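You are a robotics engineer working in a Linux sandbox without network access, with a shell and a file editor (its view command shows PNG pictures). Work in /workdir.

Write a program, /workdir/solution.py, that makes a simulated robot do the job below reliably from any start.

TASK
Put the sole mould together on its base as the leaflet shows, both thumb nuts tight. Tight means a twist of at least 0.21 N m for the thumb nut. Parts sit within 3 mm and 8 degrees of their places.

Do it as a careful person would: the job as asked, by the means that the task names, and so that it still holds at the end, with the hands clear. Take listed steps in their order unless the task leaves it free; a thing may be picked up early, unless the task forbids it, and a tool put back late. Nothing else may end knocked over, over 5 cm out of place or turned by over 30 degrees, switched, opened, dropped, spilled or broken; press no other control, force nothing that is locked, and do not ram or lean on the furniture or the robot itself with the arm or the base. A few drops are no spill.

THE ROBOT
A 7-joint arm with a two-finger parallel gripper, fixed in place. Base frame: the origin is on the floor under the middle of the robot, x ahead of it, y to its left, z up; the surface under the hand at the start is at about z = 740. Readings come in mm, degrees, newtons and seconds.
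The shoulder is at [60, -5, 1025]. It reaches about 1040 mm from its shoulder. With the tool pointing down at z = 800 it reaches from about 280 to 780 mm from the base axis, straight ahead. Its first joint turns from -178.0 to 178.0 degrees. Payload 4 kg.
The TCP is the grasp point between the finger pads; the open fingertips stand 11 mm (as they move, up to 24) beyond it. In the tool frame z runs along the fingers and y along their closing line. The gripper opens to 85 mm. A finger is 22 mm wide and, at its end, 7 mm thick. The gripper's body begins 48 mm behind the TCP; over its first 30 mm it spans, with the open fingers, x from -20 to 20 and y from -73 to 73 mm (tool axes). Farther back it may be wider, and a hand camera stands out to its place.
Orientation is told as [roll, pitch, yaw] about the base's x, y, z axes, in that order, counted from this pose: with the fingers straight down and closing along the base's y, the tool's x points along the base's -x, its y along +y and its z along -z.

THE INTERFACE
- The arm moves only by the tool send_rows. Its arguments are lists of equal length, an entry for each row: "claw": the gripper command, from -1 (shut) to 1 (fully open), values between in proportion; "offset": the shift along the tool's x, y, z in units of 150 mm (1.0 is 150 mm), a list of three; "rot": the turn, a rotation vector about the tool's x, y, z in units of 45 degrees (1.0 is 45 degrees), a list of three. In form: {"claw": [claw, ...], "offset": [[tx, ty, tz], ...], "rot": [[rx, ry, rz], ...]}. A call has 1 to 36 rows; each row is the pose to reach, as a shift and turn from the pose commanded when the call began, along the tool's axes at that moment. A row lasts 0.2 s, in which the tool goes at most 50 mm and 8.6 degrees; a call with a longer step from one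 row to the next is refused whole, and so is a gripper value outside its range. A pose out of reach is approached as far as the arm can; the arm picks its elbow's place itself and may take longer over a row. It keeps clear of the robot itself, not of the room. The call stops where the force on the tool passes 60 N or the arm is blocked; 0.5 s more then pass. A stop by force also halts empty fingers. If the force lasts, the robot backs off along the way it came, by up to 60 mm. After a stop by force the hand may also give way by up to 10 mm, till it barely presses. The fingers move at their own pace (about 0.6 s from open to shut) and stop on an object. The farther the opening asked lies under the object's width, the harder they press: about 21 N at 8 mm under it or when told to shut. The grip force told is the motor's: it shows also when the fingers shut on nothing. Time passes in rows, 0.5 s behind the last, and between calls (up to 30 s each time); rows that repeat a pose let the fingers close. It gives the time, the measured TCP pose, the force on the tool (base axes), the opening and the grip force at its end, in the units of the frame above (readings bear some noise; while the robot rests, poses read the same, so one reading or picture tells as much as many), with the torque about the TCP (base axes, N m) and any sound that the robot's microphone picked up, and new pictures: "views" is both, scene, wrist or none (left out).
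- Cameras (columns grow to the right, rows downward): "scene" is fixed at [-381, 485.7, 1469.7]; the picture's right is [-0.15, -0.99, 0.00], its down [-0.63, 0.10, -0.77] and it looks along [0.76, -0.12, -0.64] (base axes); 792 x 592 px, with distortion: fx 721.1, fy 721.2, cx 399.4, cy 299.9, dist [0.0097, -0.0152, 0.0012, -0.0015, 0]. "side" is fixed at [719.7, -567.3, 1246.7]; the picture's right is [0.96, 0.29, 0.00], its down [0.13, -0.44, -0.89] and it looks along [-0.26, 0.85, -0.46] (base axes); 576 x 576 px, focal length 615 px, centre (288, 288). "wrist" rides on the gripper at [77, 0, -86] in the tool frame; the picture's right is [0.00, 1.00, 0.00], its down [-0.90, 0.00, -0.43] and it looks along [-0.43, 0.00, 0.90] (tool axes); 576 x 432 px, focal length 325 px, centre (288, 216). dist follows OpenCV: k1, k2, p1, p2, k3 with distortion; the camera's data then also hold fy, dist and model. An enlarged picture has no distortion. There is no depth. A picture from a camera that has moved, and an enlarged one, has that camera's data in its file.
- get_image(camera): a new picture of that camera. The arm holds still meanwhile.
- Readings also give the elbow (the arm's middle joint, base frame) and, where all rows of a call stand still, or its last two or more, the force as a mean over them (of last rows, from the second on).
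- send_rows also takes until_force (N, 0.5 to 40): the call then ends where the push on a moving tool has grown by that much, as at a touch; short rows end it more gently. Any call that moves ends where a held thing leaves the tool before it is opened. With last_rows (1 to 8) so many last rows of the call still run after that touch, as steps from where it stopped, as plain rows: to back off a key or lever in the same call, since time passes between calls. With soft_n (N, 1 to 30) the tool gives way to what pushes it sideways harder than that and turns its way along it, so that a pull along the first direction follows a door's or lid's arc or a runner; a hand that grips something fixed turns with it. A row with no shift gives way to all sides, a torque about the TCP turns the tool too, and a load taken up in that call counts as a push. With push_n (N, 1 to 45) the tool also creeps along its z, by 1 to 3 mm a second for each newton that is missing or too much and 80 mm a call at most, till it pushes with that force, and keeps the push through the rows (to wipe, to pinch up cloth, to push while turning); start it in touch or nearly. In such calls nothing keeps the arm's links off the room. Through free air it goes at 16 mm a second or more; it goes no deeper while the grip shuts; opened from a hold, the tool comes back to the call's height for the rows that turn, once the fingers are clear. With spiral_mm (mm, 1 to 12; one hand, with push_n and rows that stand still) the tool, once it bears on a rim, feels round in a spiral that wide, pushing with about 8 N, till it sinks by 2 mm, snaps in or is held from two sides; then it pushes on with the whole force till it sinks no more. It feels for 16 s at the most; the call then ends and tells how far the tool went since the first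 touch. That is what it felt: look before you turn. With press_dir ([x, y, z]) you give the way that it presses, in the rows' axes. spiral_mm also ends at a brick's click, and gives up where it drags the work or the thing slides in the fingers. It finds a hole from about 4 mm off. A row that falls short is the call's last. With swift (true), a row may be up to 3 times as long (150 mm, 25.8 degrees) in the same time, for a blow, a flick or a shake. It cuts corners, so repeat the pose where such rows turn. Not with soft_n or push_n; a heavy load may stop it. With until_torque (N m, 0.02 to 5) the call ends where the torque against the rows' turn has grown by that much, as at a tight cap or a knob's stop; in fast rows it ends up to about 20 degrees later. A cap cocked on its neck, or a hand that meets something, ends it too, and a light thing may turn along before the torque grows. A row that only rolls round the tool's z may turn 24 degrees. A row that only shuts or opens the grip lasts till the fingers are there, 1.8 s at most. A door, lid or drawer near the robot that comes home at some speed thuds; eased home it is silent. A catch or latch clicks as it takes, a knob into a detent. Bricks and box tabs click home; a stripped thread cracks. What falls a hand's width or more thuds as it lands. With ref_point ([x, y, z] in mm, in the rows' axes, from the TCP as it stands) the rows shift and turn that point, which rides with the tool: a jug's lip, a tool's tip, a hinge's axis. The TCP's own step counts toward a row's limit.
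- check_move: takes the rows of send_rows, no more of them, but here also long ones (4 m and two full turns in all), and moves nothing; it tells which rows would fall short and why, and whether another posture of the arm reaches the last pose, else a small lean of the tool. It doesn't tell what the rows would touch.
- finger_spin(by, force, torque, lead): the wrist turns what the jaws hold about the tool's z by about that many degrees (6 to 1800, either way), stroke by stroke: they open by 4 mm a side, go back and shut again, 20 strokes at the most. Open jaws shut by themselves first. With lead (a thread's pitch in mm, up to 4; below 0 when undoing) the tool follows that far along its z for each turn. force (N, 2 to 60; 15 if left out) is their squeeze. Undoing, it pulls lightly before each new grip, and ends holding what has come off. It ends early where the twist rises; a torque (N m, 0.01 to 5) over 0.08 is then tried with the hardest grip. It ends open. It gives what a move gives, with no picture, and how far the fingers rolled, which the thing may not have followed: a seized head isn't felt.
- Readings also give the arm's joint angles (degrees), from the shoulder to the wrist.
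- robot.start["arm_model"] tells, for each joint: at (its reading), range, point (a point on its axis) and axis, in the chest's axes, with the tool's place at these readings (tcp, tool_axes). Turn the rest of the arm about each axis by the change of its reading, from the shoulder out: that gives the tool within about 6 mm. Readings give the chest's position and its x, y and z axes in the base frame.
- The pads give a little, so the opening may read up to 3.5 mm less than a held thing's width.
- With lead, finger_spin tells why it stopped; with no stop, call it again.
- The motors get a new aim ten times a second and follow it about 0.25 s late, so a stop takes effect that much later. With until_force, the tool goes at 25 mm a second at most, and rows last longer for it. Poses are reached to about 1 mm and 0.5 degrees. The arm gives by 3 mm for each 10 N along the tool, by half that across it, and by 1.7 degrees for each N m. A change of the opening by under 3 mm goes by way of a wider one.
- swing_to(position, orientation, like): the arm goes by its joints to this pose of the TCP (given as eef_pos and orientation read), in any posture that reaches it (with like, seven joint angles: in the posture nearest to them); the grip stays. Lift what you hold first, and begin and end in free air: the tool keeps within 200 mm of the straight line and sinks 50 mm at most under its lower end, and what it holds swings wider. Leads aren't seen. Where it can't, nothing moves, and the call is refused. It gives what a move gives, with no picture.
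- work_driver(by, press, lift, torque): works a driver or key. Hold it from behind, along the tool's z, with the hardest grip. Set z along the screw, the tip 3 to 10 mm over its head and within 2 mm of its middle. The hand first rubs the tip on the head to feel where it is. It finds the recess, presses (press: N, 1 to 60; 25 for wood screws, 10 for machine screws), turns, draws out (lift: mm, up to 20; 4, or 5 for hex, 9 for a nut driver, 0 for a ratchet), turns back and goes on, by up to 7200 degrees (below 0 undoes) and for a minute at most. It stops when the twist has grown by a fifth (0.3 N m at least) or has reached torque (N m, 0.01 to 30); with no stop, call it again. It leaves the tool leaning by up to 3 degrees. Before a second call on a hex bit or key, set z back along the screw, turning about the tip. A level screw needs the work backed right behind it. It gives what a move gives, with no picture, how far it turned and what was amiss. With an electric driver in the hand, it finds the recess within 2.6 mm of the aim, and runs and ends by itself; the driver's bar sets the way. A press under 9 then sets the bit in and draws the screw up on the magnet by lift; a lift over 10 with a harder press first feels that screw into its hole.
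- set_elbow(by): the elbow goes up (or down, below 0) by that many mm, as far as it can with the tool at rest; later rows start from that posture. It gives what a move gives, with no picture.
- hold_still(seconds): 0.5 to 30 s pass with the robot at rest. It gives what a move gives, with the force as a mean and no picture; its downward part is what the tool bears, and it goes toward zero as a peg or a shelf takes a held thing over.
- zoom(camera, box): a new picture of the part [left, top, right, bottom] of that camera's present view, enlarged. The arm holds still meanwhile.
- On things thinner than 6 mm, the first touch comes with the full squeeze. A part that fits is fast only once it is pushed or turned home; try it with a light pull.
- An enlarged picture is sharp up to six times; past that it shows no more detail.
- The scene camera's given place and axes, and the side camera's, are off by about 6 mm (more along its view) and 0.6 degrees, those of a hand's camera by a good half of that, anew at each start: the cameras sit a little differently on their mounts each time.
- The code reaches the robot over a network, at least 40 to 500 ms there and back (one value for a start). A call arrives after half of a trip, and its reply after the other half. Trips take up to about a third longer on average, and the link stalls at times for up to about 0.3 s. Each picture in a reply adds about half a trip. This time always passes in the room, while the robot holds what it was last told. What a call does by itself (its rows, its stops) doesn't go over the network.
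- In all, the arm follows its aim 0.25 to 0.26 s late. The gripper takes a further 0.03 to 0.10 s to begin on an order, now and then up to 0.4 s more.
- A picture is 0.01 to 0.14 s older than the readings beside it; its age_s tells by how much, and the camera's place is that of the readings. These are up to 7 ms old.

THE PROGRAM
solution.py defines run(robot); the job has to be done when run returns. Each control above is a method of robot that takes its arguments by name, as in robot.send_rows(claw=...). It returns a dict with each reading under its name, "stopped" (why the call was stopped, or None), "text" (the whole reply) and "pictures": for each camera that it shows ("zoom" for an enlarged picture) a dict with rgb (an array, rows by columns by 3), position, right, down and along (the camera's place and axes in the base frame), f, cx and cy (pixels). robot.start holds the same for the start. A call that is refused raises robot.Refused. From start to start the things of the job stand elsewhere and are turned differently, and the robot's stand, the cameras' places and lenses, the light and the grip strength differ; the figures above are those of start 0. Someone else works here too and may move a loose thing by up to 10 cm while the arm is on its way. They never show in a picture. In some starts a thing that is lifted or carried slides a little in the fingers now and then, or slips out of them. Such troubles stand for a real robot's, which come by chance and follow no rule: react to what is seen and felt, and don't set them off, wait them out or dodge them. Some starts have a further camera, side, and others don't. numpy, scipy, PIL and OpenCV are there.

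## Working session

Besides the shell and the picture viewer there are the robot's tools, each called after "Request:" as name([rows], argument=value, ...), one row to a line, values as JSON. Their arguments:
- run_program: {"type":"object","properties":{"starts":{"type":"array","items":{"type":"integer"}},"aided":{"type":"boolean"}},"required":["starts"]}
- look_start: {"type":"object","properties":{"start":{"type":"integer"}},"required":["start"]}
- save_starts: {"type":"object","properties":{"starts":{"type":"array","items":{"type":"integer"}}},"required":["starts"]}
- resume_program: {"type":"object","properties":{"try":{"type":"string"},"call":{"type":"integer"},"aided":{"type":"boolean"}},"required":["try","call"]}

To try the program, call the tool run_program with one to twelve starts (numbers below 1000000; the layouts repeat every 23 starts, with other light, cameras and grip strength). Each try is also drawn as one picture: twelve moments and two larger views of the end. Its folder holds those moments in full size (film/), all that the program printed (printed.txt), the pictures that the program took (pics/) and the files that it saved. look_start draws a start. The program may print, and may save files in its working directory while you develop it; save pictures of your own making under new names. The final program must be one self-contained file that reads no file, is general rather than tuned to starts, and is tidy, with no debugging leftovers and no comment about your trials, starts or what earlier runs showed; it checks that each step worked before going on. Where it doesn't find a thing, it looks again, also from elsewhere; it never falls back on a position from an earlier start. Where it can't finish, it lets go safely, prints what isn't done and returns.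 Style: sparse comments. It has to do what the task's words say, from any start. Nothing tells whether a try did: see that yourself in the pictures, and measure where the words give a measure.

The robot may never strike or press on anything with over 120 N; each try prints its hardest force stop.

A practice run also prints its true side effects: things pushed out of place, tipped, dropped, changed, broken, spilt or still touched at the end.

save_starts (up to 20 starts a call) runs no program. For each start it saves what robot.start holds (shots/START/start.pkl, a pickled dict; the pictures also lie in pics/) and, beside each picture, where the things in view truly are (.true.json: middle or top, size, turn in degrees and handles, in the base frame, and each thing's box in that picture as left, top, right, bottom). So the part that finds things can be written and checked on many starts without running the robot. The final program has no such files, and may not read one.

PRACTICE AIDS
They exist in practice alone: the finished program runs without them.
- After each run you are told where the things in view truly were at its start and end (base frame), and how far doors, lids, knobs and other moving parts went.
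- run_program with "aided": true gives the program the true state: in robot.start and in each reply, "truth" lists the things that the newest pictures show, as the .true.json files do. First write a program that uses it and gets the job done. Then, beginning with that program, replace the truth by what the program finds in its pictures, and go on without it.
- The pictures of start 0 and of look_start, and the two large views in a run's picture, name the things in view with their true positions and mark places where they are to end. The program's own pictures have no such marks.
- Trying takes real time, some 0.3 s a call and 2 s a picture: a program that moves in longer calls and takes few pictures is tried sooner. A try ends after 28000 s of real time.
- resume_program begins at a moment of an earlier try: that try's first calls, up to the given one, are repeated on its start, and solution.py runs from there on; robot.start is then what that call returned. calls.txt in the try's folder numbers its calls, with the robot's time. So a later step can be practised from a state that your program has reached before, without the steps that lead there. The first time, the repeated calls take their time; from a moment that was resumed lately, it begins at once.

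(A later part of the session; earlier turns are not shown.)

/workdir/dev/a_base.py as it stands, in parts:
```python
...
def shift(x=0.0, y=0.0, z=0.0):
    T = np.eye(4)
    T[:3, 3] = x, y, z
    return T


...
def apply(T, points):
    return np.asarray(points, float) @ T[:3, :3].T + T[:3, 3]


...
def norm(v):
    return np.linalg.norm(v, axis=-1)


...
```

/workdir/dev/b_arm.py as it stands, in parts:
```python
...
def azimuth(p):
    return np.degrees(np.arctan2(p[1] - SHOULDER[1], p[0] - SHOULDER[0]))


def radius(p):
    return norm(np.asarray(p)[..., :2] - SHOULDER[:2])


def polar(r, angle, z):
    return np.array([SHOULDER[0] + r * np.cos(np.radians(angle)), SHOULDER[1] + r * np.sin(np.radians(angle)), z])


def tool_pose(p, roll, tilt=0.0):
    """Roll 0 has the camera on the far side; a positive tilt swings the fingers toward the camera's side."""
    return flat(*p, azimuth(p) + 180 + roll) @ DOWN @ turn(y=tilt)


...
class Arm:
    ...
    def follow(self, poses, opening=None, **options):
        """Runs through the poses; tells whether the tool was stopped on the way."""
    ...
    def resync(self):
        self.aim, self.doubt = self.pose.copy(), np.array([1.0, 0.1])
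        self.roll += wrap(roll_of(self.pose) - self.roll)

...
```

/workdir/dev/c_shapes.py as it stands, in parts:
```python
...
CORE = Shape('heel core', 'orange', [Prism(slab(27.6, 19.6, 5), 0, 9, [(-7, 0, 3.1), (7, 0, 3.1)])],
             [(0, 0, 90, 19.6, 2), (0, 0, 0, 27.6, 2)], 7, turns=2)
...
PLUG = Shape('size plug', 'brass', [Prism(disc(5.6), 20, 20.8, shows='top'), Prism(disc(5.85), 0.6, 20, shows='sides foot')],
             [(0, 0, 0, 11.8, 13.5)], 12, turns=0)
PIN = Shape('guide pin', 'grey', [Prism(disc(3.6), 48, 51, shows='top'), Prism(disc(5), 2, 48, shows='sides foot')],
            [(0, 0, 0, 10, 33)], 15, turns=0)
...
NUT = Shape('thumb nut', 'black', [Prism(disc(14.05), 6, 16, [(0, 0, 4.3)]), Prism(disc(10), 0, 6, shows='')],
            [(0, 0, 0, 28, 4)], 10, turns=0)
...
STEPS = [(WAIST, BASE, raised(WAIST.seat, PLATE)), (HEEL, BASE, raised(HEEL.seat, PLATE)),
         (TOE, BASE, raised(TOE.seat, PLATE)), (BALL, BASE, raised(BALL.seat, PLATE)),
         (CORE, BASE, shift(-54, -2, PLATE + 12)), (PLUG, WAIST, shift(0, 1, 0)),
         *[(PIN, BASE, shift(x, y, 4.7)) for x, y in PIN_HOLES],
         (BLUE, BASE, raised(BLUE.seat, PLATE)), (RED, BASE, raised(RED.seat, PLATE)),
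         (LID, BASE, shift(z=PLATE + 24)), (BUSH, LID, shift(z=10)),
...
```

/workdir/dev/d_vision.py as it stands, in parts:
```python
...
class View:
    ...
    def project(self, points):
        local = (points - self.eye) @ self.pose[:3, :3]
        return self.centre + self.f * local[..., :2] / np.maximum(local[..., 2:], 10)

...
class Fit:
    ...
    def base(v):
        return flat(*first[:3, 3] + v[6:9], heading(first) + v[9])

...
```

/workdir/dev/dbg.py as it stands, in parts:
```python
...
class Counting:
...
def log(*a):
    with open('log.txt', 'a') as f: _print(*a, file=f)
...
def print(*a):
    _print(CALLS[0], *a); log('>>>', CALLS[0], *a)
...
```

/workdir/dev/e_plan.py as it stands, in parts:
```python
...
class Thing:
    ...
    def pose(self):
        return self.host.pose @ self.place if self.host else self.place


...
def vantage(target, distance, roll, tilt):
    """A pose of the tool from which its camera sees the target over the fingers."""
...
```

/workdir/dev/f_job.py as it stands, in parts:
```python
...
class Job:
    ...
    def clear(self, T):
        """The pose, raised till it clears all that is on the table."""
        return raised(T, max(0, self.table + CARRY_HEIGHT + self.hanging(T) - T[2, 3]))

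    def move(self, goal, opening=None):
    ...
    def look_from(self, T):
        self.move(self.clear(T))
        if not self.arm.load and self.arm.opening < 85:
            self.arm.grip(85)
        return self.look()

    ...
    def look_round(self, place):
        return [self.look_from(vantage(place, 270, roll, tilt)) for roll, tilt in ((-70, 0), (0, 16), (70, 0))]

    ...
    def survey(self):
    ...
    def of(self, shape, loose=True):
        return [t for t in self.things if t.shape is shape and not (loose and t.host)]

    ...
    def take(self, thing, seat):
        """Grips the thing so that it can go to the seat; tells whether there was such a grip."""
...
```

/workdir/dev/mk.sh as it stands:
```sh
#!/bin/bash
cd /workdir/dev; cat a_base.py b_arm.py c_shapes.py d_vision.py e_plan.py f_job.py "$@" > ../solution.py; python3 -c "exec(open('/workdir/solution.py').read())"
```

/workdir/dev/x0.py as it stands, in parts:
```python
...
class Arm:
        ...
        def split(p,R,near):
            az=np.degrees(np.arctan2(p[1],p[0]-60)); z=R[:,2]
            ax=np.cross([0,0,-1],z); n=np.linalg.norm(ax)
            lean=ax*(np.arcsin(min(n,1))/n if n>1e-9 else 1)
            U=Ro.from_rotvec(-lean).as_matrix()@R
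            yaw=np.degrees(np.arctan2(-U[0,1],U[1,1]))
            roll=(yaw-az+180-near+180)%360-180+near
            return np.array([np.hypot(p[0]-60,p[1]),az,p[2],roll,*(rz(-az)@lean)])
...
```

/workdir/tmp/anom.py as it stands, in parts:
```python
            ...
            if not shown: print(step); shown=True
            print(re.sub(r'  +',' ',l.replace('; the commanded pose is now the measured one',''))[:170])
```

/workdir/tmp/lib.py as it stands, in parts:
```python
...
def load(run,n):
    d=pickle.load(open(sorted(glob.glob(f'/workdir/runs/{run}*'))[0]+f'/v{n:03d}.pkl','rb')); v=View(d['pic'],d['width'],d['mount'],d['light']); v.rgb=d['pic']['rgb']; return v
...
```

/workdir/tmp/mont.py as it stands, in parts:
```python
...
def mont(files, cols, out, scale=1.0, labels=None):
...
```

View /workdir/tmp/o.png

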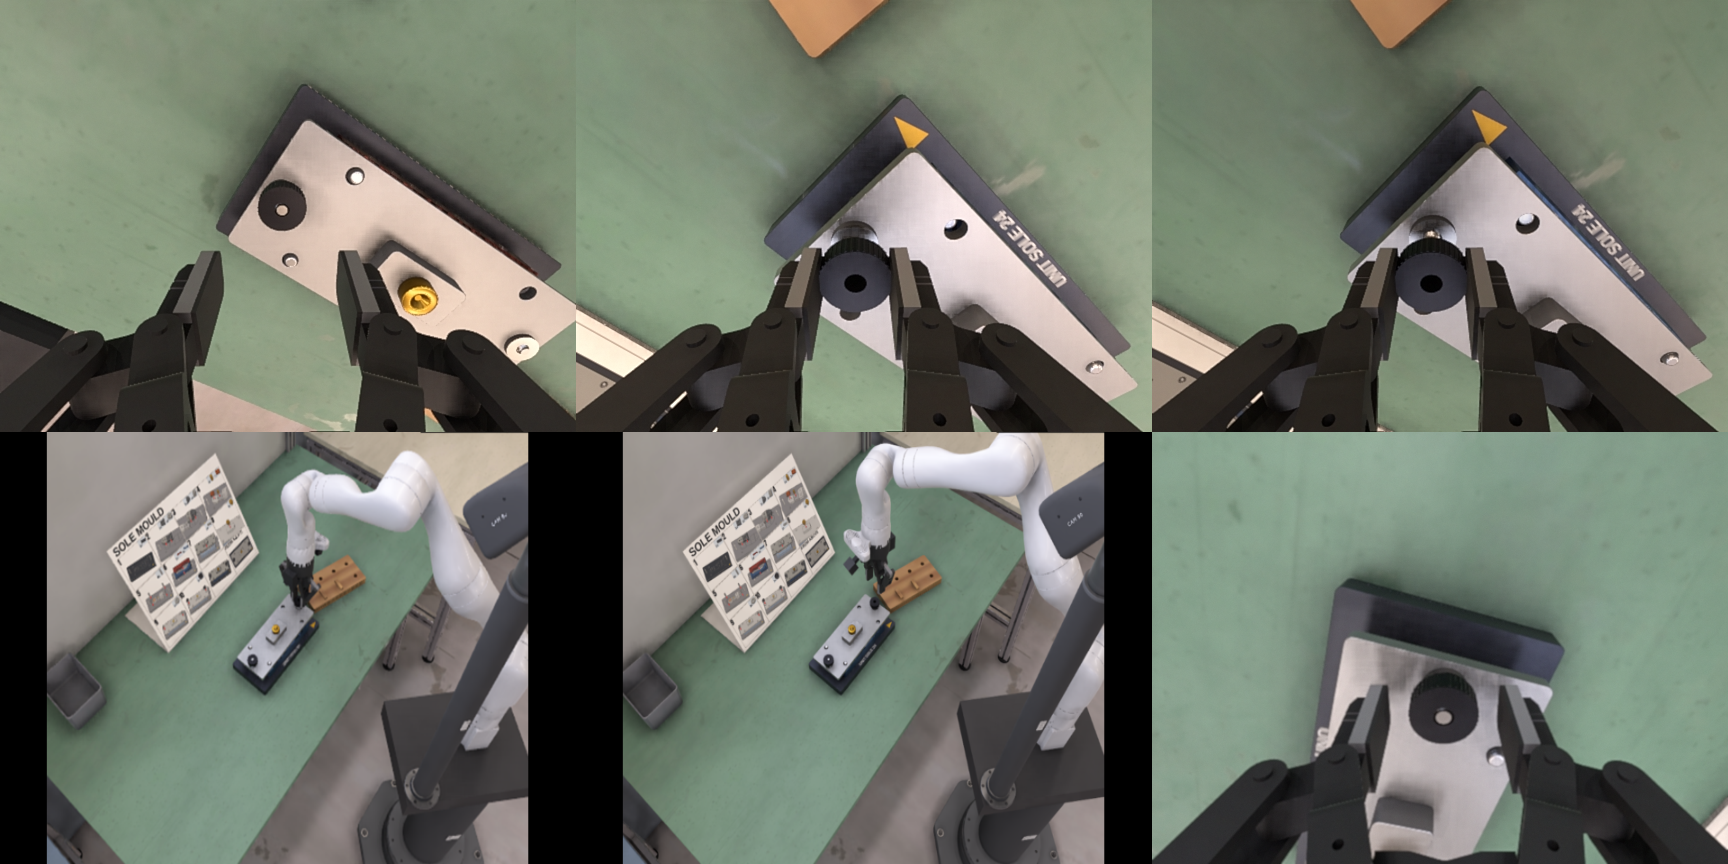

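```bash
cd /workdir; f(){ sed -n "/== $2 /,\$p" runs/021_start$1/log.txt | sed 's/; the commanded pose is now the measured one//; s/np.float64//g; s/  */ /g' | grep -v " track \| stock " | cut -c1-130; }; echo "#3"; f 3 0 | head -7;  echo "#6"; f 6 2 | head -11; echo "#9"; f 9 13 | head -6; echo "#11"; f 11 2 | head -10; echo "#10"; f 10 3 | head -12; f 10 11 | head -5;  echo "#5"; f 5 12 | head -4; grep -h "^ *[0-9]* " runs/021_start10/calls.txt | sed -n '279,281p'
```

```text
#3
== 0 waist insert 123
 26 plan cost 0.39 w36 tilt 0 lean 0 open 52 
 28 seen v13 waist insert [-0.3 0.3 0.2] [489.7 290. 740.1]
 31 grip err [1. 0.7 0.7] [ 0.1 -0.1 0.1] F [0. 0.9 0.4] w 0.0 25.3 t 68.7
>>> 32 Trying again: the fingers missed the waist insert.
 40 plan cost 0.39 w36 tilt 0 lean 0 open 52 
 43 seen v17 waist insert [-0.1 0.1 -0. ] [536. 356.8 740.1]
#6
== 2 toe insert 198
 67 plan cost 0.92 w52.2 tilt 0 lean 0 open 68.2 
 69 seen v21 toe insert [-2.5 -1. -0.2] [327.3 336.4 740.1]
>>> 71 Trying again: the fingers met something beside the toe insert.
 79 plan cost 0.99 w34.2 tilt 0 lean 0 open 50.2 
 81 seen v25 toe insert [-0.3 -0.1 0.1] [304.8 382.5 740.1]
 84 grip err [ 0.7 -0.3 -0.3] [ 0. -0.1 0.3] F [-0.7 0.1 -0.3] w 35.0 42.8 t 192.0
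 86 held v26 toe insert q0.97 u0.91 s0.76 [-0.3 -0.3 0.2 0.6 0.4 -0.5] F [-0.6 -0.1 -1.2] [3. 2. 2.] w 35.0
 90 down err [ 0.5 -0.5 5.3] [0.1 0.2 0.2] F [0.2 0. 0.4] w 35.0 42.4 t 205.7 [0. 0.]
 92 down err [ 0.7 -0.2 5.4] [0.1 0.1 0.2] F [-0.2 -0.8 1.3] w 35.0 42.2 t 209.0 [0. 0.]
 94 down err [ 1.2 -0. 5.3] [0. 0.1 0.2] F [-0.5 -0.5 0.1] w 35.0 42.8 t 212.1 [0.8 0.1]
#9
== 13 sprue bush 469
277 plan cost 0.39 w22 tilt 0 lean 0 open 38 
279 seen v60 sprue bush [ 1.2 -0.1 -0. ] [546.7 -53.4 740.3]
282 grip err [-0.1 -0.2 0.7] [-0.1 0.1 -0.2] F [-0.1 -0.8 0.9] w 0.1 24.4 t 548.1
>>> 283 Trying again: the fingers missed the sprue bush.
>>> 345 STUCK 13 the sprue bush was not found
#11
== 2 toe insert 549
342 plan cost 0.99 w34.2 tilt 0 lean 0 open 50.2 
344 seen v157 toe insert [ 0.7 -0.7 0.1] [602. 312.5 740.3]
347 grip err [-0.4 1.2 -0.1] [-0.2 0.1 -0.2] F [-0.9 0.1 -0.1] w 0.1 19.3 t 593.6
>>> 348 Trying again: the fingers missed the toe insert.
356 plan cost 1.00 w34.2 tilt 0 lean 0 open 50.2 
359 seen v161 toe insert [ 0.1 -0.5 -0. ] [652.6 334. 740.3]
362 grip err [ 0.1 -0. -0.3] [-0.2 -0. 0.2] F [-0.3 -1. 1.1] w 34.8 23.1 t 621.6
366 held v162 toe insert q0.98 u0.96 s0.77 [ 0. -0.1 0.1 0.6 0.3 -0.1] F [ 0.2 -0.4 0.2] [ 2. -4. 1.] w 34.8
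370 down err [0.1 0.5 5.3] [ 0.1 -0. -0.1] F [0.4 0.5 0.3] w 34.8 22.4 t 638.8 [0. 0.]
#10
== 3 ball insert 197
 97 plan cost 0.39 w54.7 tilt 0 lean 0 open 70.7 
100 seen v28 ball insert [ 1.8 -2. -0.1] [420.2 224.6 739.8]
103 grip err [ 0.5 -0.2 1.1] [-0.2 0.1 0.2] F [-1.1 -0.2 2.5] w 54.9 40.4 t 192.5
 ! 104 send_rows stopped in row 11: the held thing left the tool [] [483.5, 307.1, 850.7]
>>> 104 Trying again: the part slipped out of the fingers.
112 plan cost 6.60 w54.7 tilt 40 lean 0 open 62.7 
114 seen v32 ball insert [-1.3 1.2 0.4] [482.5 238.9 739.8]
117 grip err [ 0.3 -0.2 1.7] [ 0.2 -0.1 0.2] F [-1.4 0.1 2.1] w 56.4 40.4 t 217.1
121 held v33 ball insert q0.77 u0.79 s0.86 [-1.4 0.6 -0.9 -0.1 -0.4 3.9] F [ 0.1 -0.3 -0.4] [0. 1. 3.] w 56.4
125 down err [0.4 0.6 8.6] [-0.2 -0.1 0. ] F [0.3 1. 0.4] w 56.4 39.8 t 235.7 [0. 0.]
127 down err [-0.4 -0.5 7.2] [-0.1 0. -0. ] F [ 1.7 -2.4 -1.1] w 56.4 39.5 t 238.4 [0. 0.]
== 11 red side frame 432
271 plan cost 1.29 w34.7 tilt 0 lean 0 open 50.7 
 ! 273 send_rows None ['out of reach, approached as far as the arm can: row 4 (row 4: joint 6, 7 at its end (1 is at the shoulder)
 ! 274 set_elbow None ['out of reach, approached as far as the arm can: row 1'] [168.7, 475.8, 885.7]
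 ! 275 send_rows None ['out of reach, approached as far as the arm can: row 1 (row 1: joint 6, 7 at its end (1 is at the shoulder)
#5
== 12 lid 459
251 plan cost 3.22 w60 tilt 32 lean 0 open 76 
253 seen v51 lid [0.3 0.6 0. ] [895.4 91.3 739.7]
256 grip err [0.3 0.4 1.3] [ 0.1 -0.1 -0.1] F [-0.1 -0.3 2.2] w 60.3 36.1 t 457.1
279 487.3 s get_image
280 488.8 s send_rows
281 490.2 s send_rows
```

```bash
cd /workdir/tmp; grep -h -A6 "toe insert" ../runs/021_start*/log.txt | grep " plan \| down " | awk '{print $2,$5,$6,$7,$8}' | tr -d '[]' | awk '/plan/{printf "\n%s ",$2} /down/{printf "d "}' | sort | uniq -c; cat > q5.py <<'E'
from lib import *
def cr(run,n,p,r=45):
    v=load(run,n); c=v.project(np.array(p,float)); h=r*v.f/norm(v.eye-p); k=190/h
    return cv2.warpAffine(v.rgb[...,::-1],np.array([[k,0,190-k*c[0]],[0,k,190-k*c[1]]]),(380,380),flags=cv2.INTER_CUBIC)
ims=[cr('021_start10',28,[420,225,752]),cr('021_start10',32,[482,239,752]),cr('021_start11',15,[529,46,752]),cr('021_start11',17,[568,37,752]),
cr('021_start10',106,[500,151,755]),cr('021_start10',104,[552,161,755]),cr('021_start9',62,[565,3,750]),load('021_start6',26).rgb[52:,98:478,::-1]]
mont(ims,4,'o.png')
E
python3 q5.py
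```

```text
      1 
      1 w34.2 
      1 w34.2 d d d d d d d d d d 
      2 w34.2 d d d d d d d d d d d d d d d 
      1 w52.2 
     11 w52.2 d 
     12 w54.7 
```

View /workdir/tmp/o.png

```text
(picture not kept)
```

```bash
cd /workdir; for s in 0 10 11; do grep -B2 "left the tool" runs/021_start$s/log.txt | grep "grip" | cut -c1-10 | while read n rest; do sed -n "$((n)),$((n+1))p" runs/021_start$s/calls.txt | tr '\n' ' '; echo; done; done; ls runs/021_start10/film; python3 - <<'E'
import pickle
d=pickle.load(open('/workdir/shots/1/start.pkl','rb')); print(d.keys()); print(d['arm_model'])
E
```

```text
218 427.9 s send_rows 219 430.3 s send_rows 
232 453.0 s send_rows 233 455.5 s send_rows 
35 69.4 s send_rows 36 71.8 s send_rows 
103 192.5 s send_rows 104 195.2 s send_rows 
572 874.9 s send_rows 573 877.5 s send_rows 
37 78.8 s send_rows 38 81.2 s send_rows 
00_0s.png
01_41s.png
02_77s.png
03_123s.png
04_184s.png
05_263s.png
06_330s.png
07_457s.png
08_627s.png
09_815s.png
10_905s.png
11_1024s.png
dict_keys(['stopped', 'text', 't', 'eef_pos', 'orientation', 'contact_force', 'wrist_torque', 'gripper_width', 'grip_force', 'joint angles', 'elbow', 'chest position', 'chest axes', 'pictures', 'arm_model'])
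{'at': [74.39, 17.52, 1.53, 79.24, -0.46, 83.25, 107.1], 'range': [[-175.0, 175.0], [-126.0, 126.0], [-175.0, 175.0], [2.0, 145.0], [-175.0, 175.0], [-117.0, 117.0], [-175.0, 175.0]], 'point': [[60.0, 0.0, -128.4], [65.2, -1.4, 0.0], [88.4, 57.8, 200.6], [99.3, 120.7, 401.2], [154.1, 320.4, 376.6], [184.9, 421.0, 364.2], [184.8, 421.0, 196.7]], 'axis': [[0.0, 0.0, 1.0], [-0.9631, 0.269, 0.0], [-0.081, -0.29, -0.9536], [-0.9559, 0.2935, -0.008], [-0.2923, -0.9491, 0.1176], [-0.9557, 0.2944, 0.0], [0.0, 0.0, 1.0]], 'slides': [False, False, False, False, False, False, False], 'tcp': [184.8, 421.0, 54.7], 'tool_axes': [[-1.0, 0.0003, 0.0], [0.0003, 1.0, 0.0], [0.0, 0.0, -1.0]]}
```

```bash
cd /workdir/dev; cat > e8.py <<'E'
def run(robot):
    job = Job(Counting(robot)); arm = job.arm
    job.survey()
    rng = np.random.default_rng(int(abs(robot.start['eef_pos'][0]) * 10))
    out = []
    for k in (4, 5, 6, 0, 7, 1, 13, 2, 16, 3, 14, 17, 10, 12):
        shape = STEPS[k][0]
        try:
            thing = min(job.of(shape), key=lambda t: radius(t.pose[:3, 3]))
            job.take(thing, job.base.pose @ shift(z=40))
            a = arm.aim[:3, 3]; b = apply(job.base.pose, [rng.uniform(-70, 70), rng.uniform(-30, 30), 0])
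            p = a + (b - a) * min(1, rng.uniform(0.1, 1.6)); p = polar(min(radius(p), 680), azimuth(p), 0)
            T = job.clear(tool_pose(p + [0, 0, 780], rng.choice([-80, 80]), rng.uniform(0, 45) if shape.reach < 50 else 0))
            job.move(T)
            arm.load = 0
            arm.follow([shift(*rng.normal(0, 8, 2)) @ T] * 3, 85)
            truth = robot.get_image(camera='scene')['truth']
            views = job.look_round(np.r_[p[:2], job.table]); truth2 = arm.robot._r.get_image(camera='wrist')['truth']
            out.append(dict(shape=shape.name, at=p, views=[v.n for v in views], truth=truth + truth2,
                            things=[(t.shape.name, t.pose) for t in job.things], table=job.table, ground=job.ground))
            known = [t.pose[:2, 3] for t in job.of(shape)] + [o['c'] for o in out[:-1] if o['shape'] == shape.name and 'c' in o]
            c = [o for o in truth + truth2 if o['name'].split()[-1] == shape.name.split()[-1] and all(norm(o['centre'][:2] - q) > 14 for q in known)]
            if c:
                o = min(c, key=lambda o: norm(o['centre'][:2] - p[:2])); out[-1].update(c=np.array(o['centre'][:2]), true=o)
                log('drop', shape.name, np.array(o['centre']), 'tilt', o['tilt'], 'went', round(norm(o['centre'][:2] - p[:2])))
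                if shape in (PIN, PLUG, NUT, CORE):
                    v = job.look_from(vantage(np.array(o['centre']), 170, 0, 16)); u = v.project(np.array(o['centre'])); h = 30 * v.f / norm(v.eye - o['centre'])
                    z = robot.zoom(camera='wrist', box=[int(max(0, u[0] - h)), int(max(0, u[1] - h)), int(min(576, u[0] + h)), int(min(432, u[1] + h))])
                    cv2.imwrite(f'zoom{k}.png', z['pictures']['zoom']['rgb'][..., ::-1]); out[-1]['close'] = v.n
            pickle.dump(out, open('drops.pkl', 'wb'))
        except (Trouble, Stuck, ValueError, robot.Refused) as e:
            log('fail', shape.name, e); arm.load = 0; arm.resync(); job.move(job.clear(arm.aim), 85)
E
./mk.sh dbg.py e8.py
```

```text
(no output)
```

Request:
run_program(starts=[14,16,17,18], aided=true)

```text
start 14: the program ran to its end; ended at 469 s after 265 calls; force stops 0; side effects: none; picture: runs/022_start14/film.png
truly, at the start (base frame, mm): mould base middle [466.0, 315.0, 776.0], turned -40.0 degrees; heel insert middle [237.0, 284.0, 746.0], turned 1.0 degrees; waist insert middle [425.0, 186.0, 746.0], turned -19.0 degrees; ball insert middle [238.0, 487.0, 746.0], turned 157.0 degrees; toe insert middle [360.0, 231.0, 746.0], turned -84.0 degrees; heel core middle [295.0, 618.0, 744.0], turned -68.0 degrees; size plug middle [378.0, 501.0, 750.0], turned -155.0 degrees; guide pin middle [487.0, 72.0, 769.0], turned -46.0 degrees; guide pin middle [522.0, 36.0, 769.0], turned -46.0 degrees; guide pin middle [557.0, 0.0, 769.0], turned -46.0 degrees; guide pin middle [592.0, -36.0, 769.0], turned -46.0 degrees; side frame middle [73.0, 597.0, 752.0], turned 45.0 degrees; side frame middle [541.0, 446.0, 752.0], turned 141.0 degrees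; mould lid middle [725.0, 186.0, 752.0], turned -70.0 degrees; sprue bush middle [673.0, 12.0, 753.0], turned -64.0 degrees; washer middle [469.0, 19.0, 769.0], turned -46.0 degrees
truly, at the end (base frame, mm): mould base middle [466.0, 315.0, 776.0], turned -40.0 degrees; heel insert middle [306.0, 302.0, 759.0], turned 20.0 degrees; waist insert middle [453.0, 370.0, 766.0], turned 97.0 degrees; ball insert middle [461.0, 313.0, 773.0], turned 126.0 degrees; toe insert middle [454.0, 363.0, 779.0], turned -127.0 degrees; heel core middle [496.0, 358.0, 764.0], turned 54.0 degrees; size plug middle [483.0, 372.0, 766.0], turned -10.0 degrees; guide pin middle [469.0, 340.0, 765.0], turned 76.0 degrees; guide pin middle [495.0, 243.0, 765.0], turned -157.0 degrees; guide pin middle [557.0, 0.0, 769.0], turned -46.0 degrees; guide pin middle [592.0, -35.0, 769.0], turned -46.0 degrees; side frame middle [321.0, 437.0, 764.0], turned -17.0 degrees; side frame middle [541.0, 446.0, 752.0], turned 141.0 degrees; mould lid middle [497.0, 291.0, 790.0], turned -90.0 degrees; sprue bush middle [463.0, 279.0, 773.0], turned 107.0 degrees; washer middle [542.0, 320.0, 762.0], turned -34.0 degrees

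start 16: the program ran to its end; ended at 613 s after 266 calls; force stops 0; side effects: none; picture: runs/022_start16/film.png
truly, at the start (base frame, mm): mould base middle [480.0, 339.0, 776.0], turned -72.0 degrees; heel insert middle [466.0, 107.0, 746.0], turned 131.0 degrees; waist insert middle [422.0, 156.0, 746.0], turned 115.0 degrees; ball insert middle [341.0, 568.0, 746.0], turned 159.0 degrees; toe insert middle [612.0, 452.0, 746.0], turned -105.0 degrees; heel core middle [400.0, 613.0, 744.0], turned -4.0 degrees; size plug middle [252.0, 550.0, 750.0], turned 134.0 degrees; guide pin middle [613.0, 154.0, 769.0], turned -40.0 degrees; guide pin middle [651.0, 122.0, 769.0], turned -40.0 degrees; guide pin middle [689.0, 89.0, 769.0], turned -40.0 degrees; guide pin middle [728.0, 57.0, 769.0], turned -40.0 degrees; side frame middle [242.0, 697.0, 752.0], turned -157.0 degrees; side frame middle [221.0, 480.0, 752.0], turned -31.0 degrees; mould lid middle [845.0, 144.0, 752.0], turned -23.0 degrees; sprue bush middle [548.0, 7.0, 753.0], turned -130.0 degrees; washer middle [600.0, 100.0, 769.0], turned -40.0 degrees
truly, at the end (base frame, mm): mould base middle [480.0, 339.0, 776.0], turned -72.0 degrees; heel insert middle [535.0, 280.0, 766.0], turned 100.0 degrees; waist insert middle [488.0, 342.0, 766.0], turned -60.0 degrees; ball insert middle [293.0, 516.0, 746.0], turned -167.0 degrees; toe insert middle [558.0, 437.0, 746.0], turned -135.0 degrees; heel core middle [468.0, 572.0, 744.0], turned 7.0 degrees; size plug middle [472.0, 260.0, 766.0], turned 113.0 degrees; guide pin middle [200.0, 309.0, 745.0], turned 19.0 degrees; guide pin middle [581.0, 232.0, 765.0], turned -39.0 degrees; guide pin middle [689.0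, 89.0, 769.0], turned -40.0 degrees; guide pin middle [727.0, 57.0, 769.0], turned -40.0 degrees; side frame middle [459.0, 284.0, 775.0], turned 153.0 degrees; side frame middle [221.0, 480.0, 752.0], turned -31.0 degrees; mould lid middle [870.0, 87.0, 752.0], turned -23.0 degrees; sprue bush middle [352.0, 384.0, 749.0], turned -69.0 degrees; washer middle [569.0, 169.0, 742.0], turned -4.0 degrees

start 17: the program ran to its end; ended at 451 s after 260 calls; force stops 0; side effects: none; picture: runs/022_start17/film.png
truly, at the start (base frame, mm): mould base middle [439.0, 370.0, 776.0], turned 111.0 degrees; heel insert middle [453.0, 24.0, 746.0], turned 148.0 degrees; waist insert middle [335.0, 152.0, 746.0], turned -161.0 degrees; ball insert middle [128.0, 445.0, 746.0], turned -115.0 degrees; toe insert middle [206.0, 372.0, 746.0], turned -81.0 degrees; heel core middle [84.0, 401.0, 744.0], turned 30.0 degrees; size plug middle [436.0, 161.0, 750.0], turned -29.0 degrees; guide pin middle [640.0, 121.0, 769.0], turned -75.0 degrees; guide pin middle [653.0, 73.0, 769.0], turned -75.0 degrees; guide pin middle [666.0, 25.0, 769.0], turned -75.0 degrees; guide pin middle [680.0, -23.0, 769.0], turned -75.0 degrees; side frame middle [239.0, 559.0, 752.0], turned -54.0 degrees; side frame middle [350.0, 691.0, 752.0], turned 75.0 degrees; mould lid middle [806.0, 204.0, 752.0], turned 101.0 degrees; sprue bush middle [380.0, 214.0, 753.0], turned -178.0 degrees; washer middle [598.0, 84.0, 769.0], turned -75.0 degrees
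truly, at the end (base frame, mm): mould base middle [439.0, 370.0, 776.0], turned 111.0 degrees; heel insert middle [452.0, 279.0, 774.0], turned 57.0 degrees; waist insert middle [438.0, 305.0, 766.0], turned 135.0 degrees; ball insert middle [468.0, 394.0, 771.0], turned -114.0 degrees; toe insert middle [206.0, 372.0, 746.0], turned -81.0 degrees; heel core middle [216.0, 414.0, 744.0], turned 179.0 degrees; size plug middle [476.0, 316.0, 766.0], turned 45.0 degrees; guide pin middle [467.0, 104.0, 745.0], turned 71.0 degrees; guide pin middle [327.0, 257.0, 745.0], turned 37.0 degrees; guide pin middle [667.0, 25.0, 769.0], turned -75.0 degrees; guide pin middle [680.0, -24.0, 769.0], turned -75.0 degrees; side frame middle [433.0, 389.0, 782.0], turned -46.0 degrees; side frame middle [350.0, 691.0, 752.0], turned 75.0 degrees; mould lid middle [515.0, 393.0, 788.0], turned 48.0 degrees; sprue bush middle [335.0, 224.0, 753.0], turned -12.0 degrees; washer middle [508.0, 329.0, 762.0], turned -176.0 degrees

start 18: the program ran to its end; ended at 495 s after 245 calls; force stops 0; side effects: none; picture: runs/022_start18/film.png
truly, at the start (base frame, mm): mould base middle [553.0, 428.0, 776.0], turned 111.0 degrees; heel insert middle [231.0, 357.0, 746.0], turned 81.0 degrees; waist insert middle [506.0, 106.0, 746.0], turned 58.0 degrees; ball insert middle [108.0, 458.0, 746.0], turned 19.0 degrees; toe insert middle [187.0, 541.0, 746.0], turned -121.0 degrees; heel core middle [164.0, 646.0, 744.0], turned 142.0 degrees; size plug middle [324.0, 454.0, 750.0], turned 59.0 degrees; guide pin middle [610.0, 216.0, 769.0], turned -43.0 degrees; guide pin middle [647.0, 182.0, 769.0], turned -43.0 degrees; guide pin middle [684.0, 148.0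, 769.0], turned -43.0 degrees; guide pin middle [721.0, 114.0, 769.0], turned -43.0 degrees; side frame middle [265.0, 562.0, 752.0], turned -45.0 degrees; side frame middle [283.0, 684.0, 752.0], turned -35.0 degrees; mould lid middle [799.0, 233.0, 752.0], turned -32.0 degrees; sprue bush middle [712.0, -14.0, 753.0], turned -93.0 degrees; washer middle [595.0, 162.0, 769.0], turned -43.0 degrees
truly, at the end (base frame, mm): mould base middle [553.0, 428.0, 776.0], turned 111.0 degrees; heel insert middle [346.0, 418.0, 746.0], turned 83.0 degrees; waist insert middle [533.0, 440.0, 766.0], turned 128.0 degrees; ball insert middle [257.0, 459.0, 746.0], turned 24.0 degrees; toe insert middle [496.0, 477.0, 766.0], turned 66.0 degrees; heel core middle [492.0, 516.0, 764.0], turned 126.0 degrees; size plug middle [316.0, 437.0, 746.0], turned 98.0 degrees; guide pin middle [566.0, 394.0, 765.0], turned 79.0 degrees; guide pin middle [648.0, 182.0, 769.0], turned -39.0 degrees; guide pin middle [685.0, 148.0, 769.0], turned -43.0 degrees; guide pin middle [721.0, 115.0, 769.0], turned -43.0 degrees; side frame middle [588.0, 452.0, 775.0], turned -43.0 degrees; side frame middle [283.0, 684.0, 752.0], turned -35.0 degrees; mould lid middle [584.0, 479.0, 796.0], turned -11.0 degrees; sprue bush middle [522.0, 406.0, 771.0], turned 62.0 degrees; washer middle [563.0, 247.0, 742.0], turned 118.0 degrees
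```

```bash
cd /workdir; for s in 14 16 17 18; do grep -h "^drop\|^fail" runs/022_start$s/log.txt | sed 's/\[.* \([0-9]*\)\.\]/z\1/; s/drop //; s/ insert//; s/ side frame//; s/tilt /t/; s/went /d/' | tr '\n' ';'; echo; done; cd tmp; python3 - <<'E'
from lib import *
fs=[f for k in (5,6,7,4,16) for f in sorted(glob.glob(f'../runs/022_*/zoom{k}.png'))]
mont([cv2.resize(cv2.imread(f),(330,330),interpolation=cv2.INTER_AREA) for f in fs][:15],5,'o.png')
E
```

```text
heel core z764 t0 d63;size plug z766 t90 d51;guide pin z765 t90 d9;waist z766 t0 d24;guide pin z765 t90 d20;heel z759 t90 d30;sprue bush z773 t180 d20;toe z778 t0 d20;fail thumb nut the part slipped out of the fingers;ball z775 t2 d18;washer z770 t90 d33;blue z764 t8 d21;lid z790 t18 d37;
heel core z744 t0 d48;size plug z766 t88 d88;guide pin z745 t90 d179;waist z766 t0 d4;guide pin z765 t0 d5;heel z766 t0 d20;sprue bush z749 t67 d166;toe z746 t0 d10;ball z746 t180 d108;washer z742 t0 d12;blue z775 t17 d44;fail lid the fingers missed the lid;
heel core z744 t0 d37;size plug z766 t90 d17;guide pin z745 t90 d57;waist z766 t0 d10;guide pin z745 t90 d116;heel z766 t0 d12;sprue bush z753 t180 d58;fail toe the fingers met something beside the toe insert;ball z771 t11 d38;washer z762 t180 d40;blue z785 t8 d26;lid z788 t18 d79;
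heel core z764 t0 d22;size plug z746 t90 d225;guide pin z765 t90 d7;waist z766 t0 d70;fail guide pin the part slipped out of the fingers;heel z746 t0 d26;sprue bush z771 t90 d41;toe z770 t165 d34;fail ball the part slipped out of the fingers;washer z742 t180 d25;blue z788 t7 d26;lid z796 t19 d43;
```

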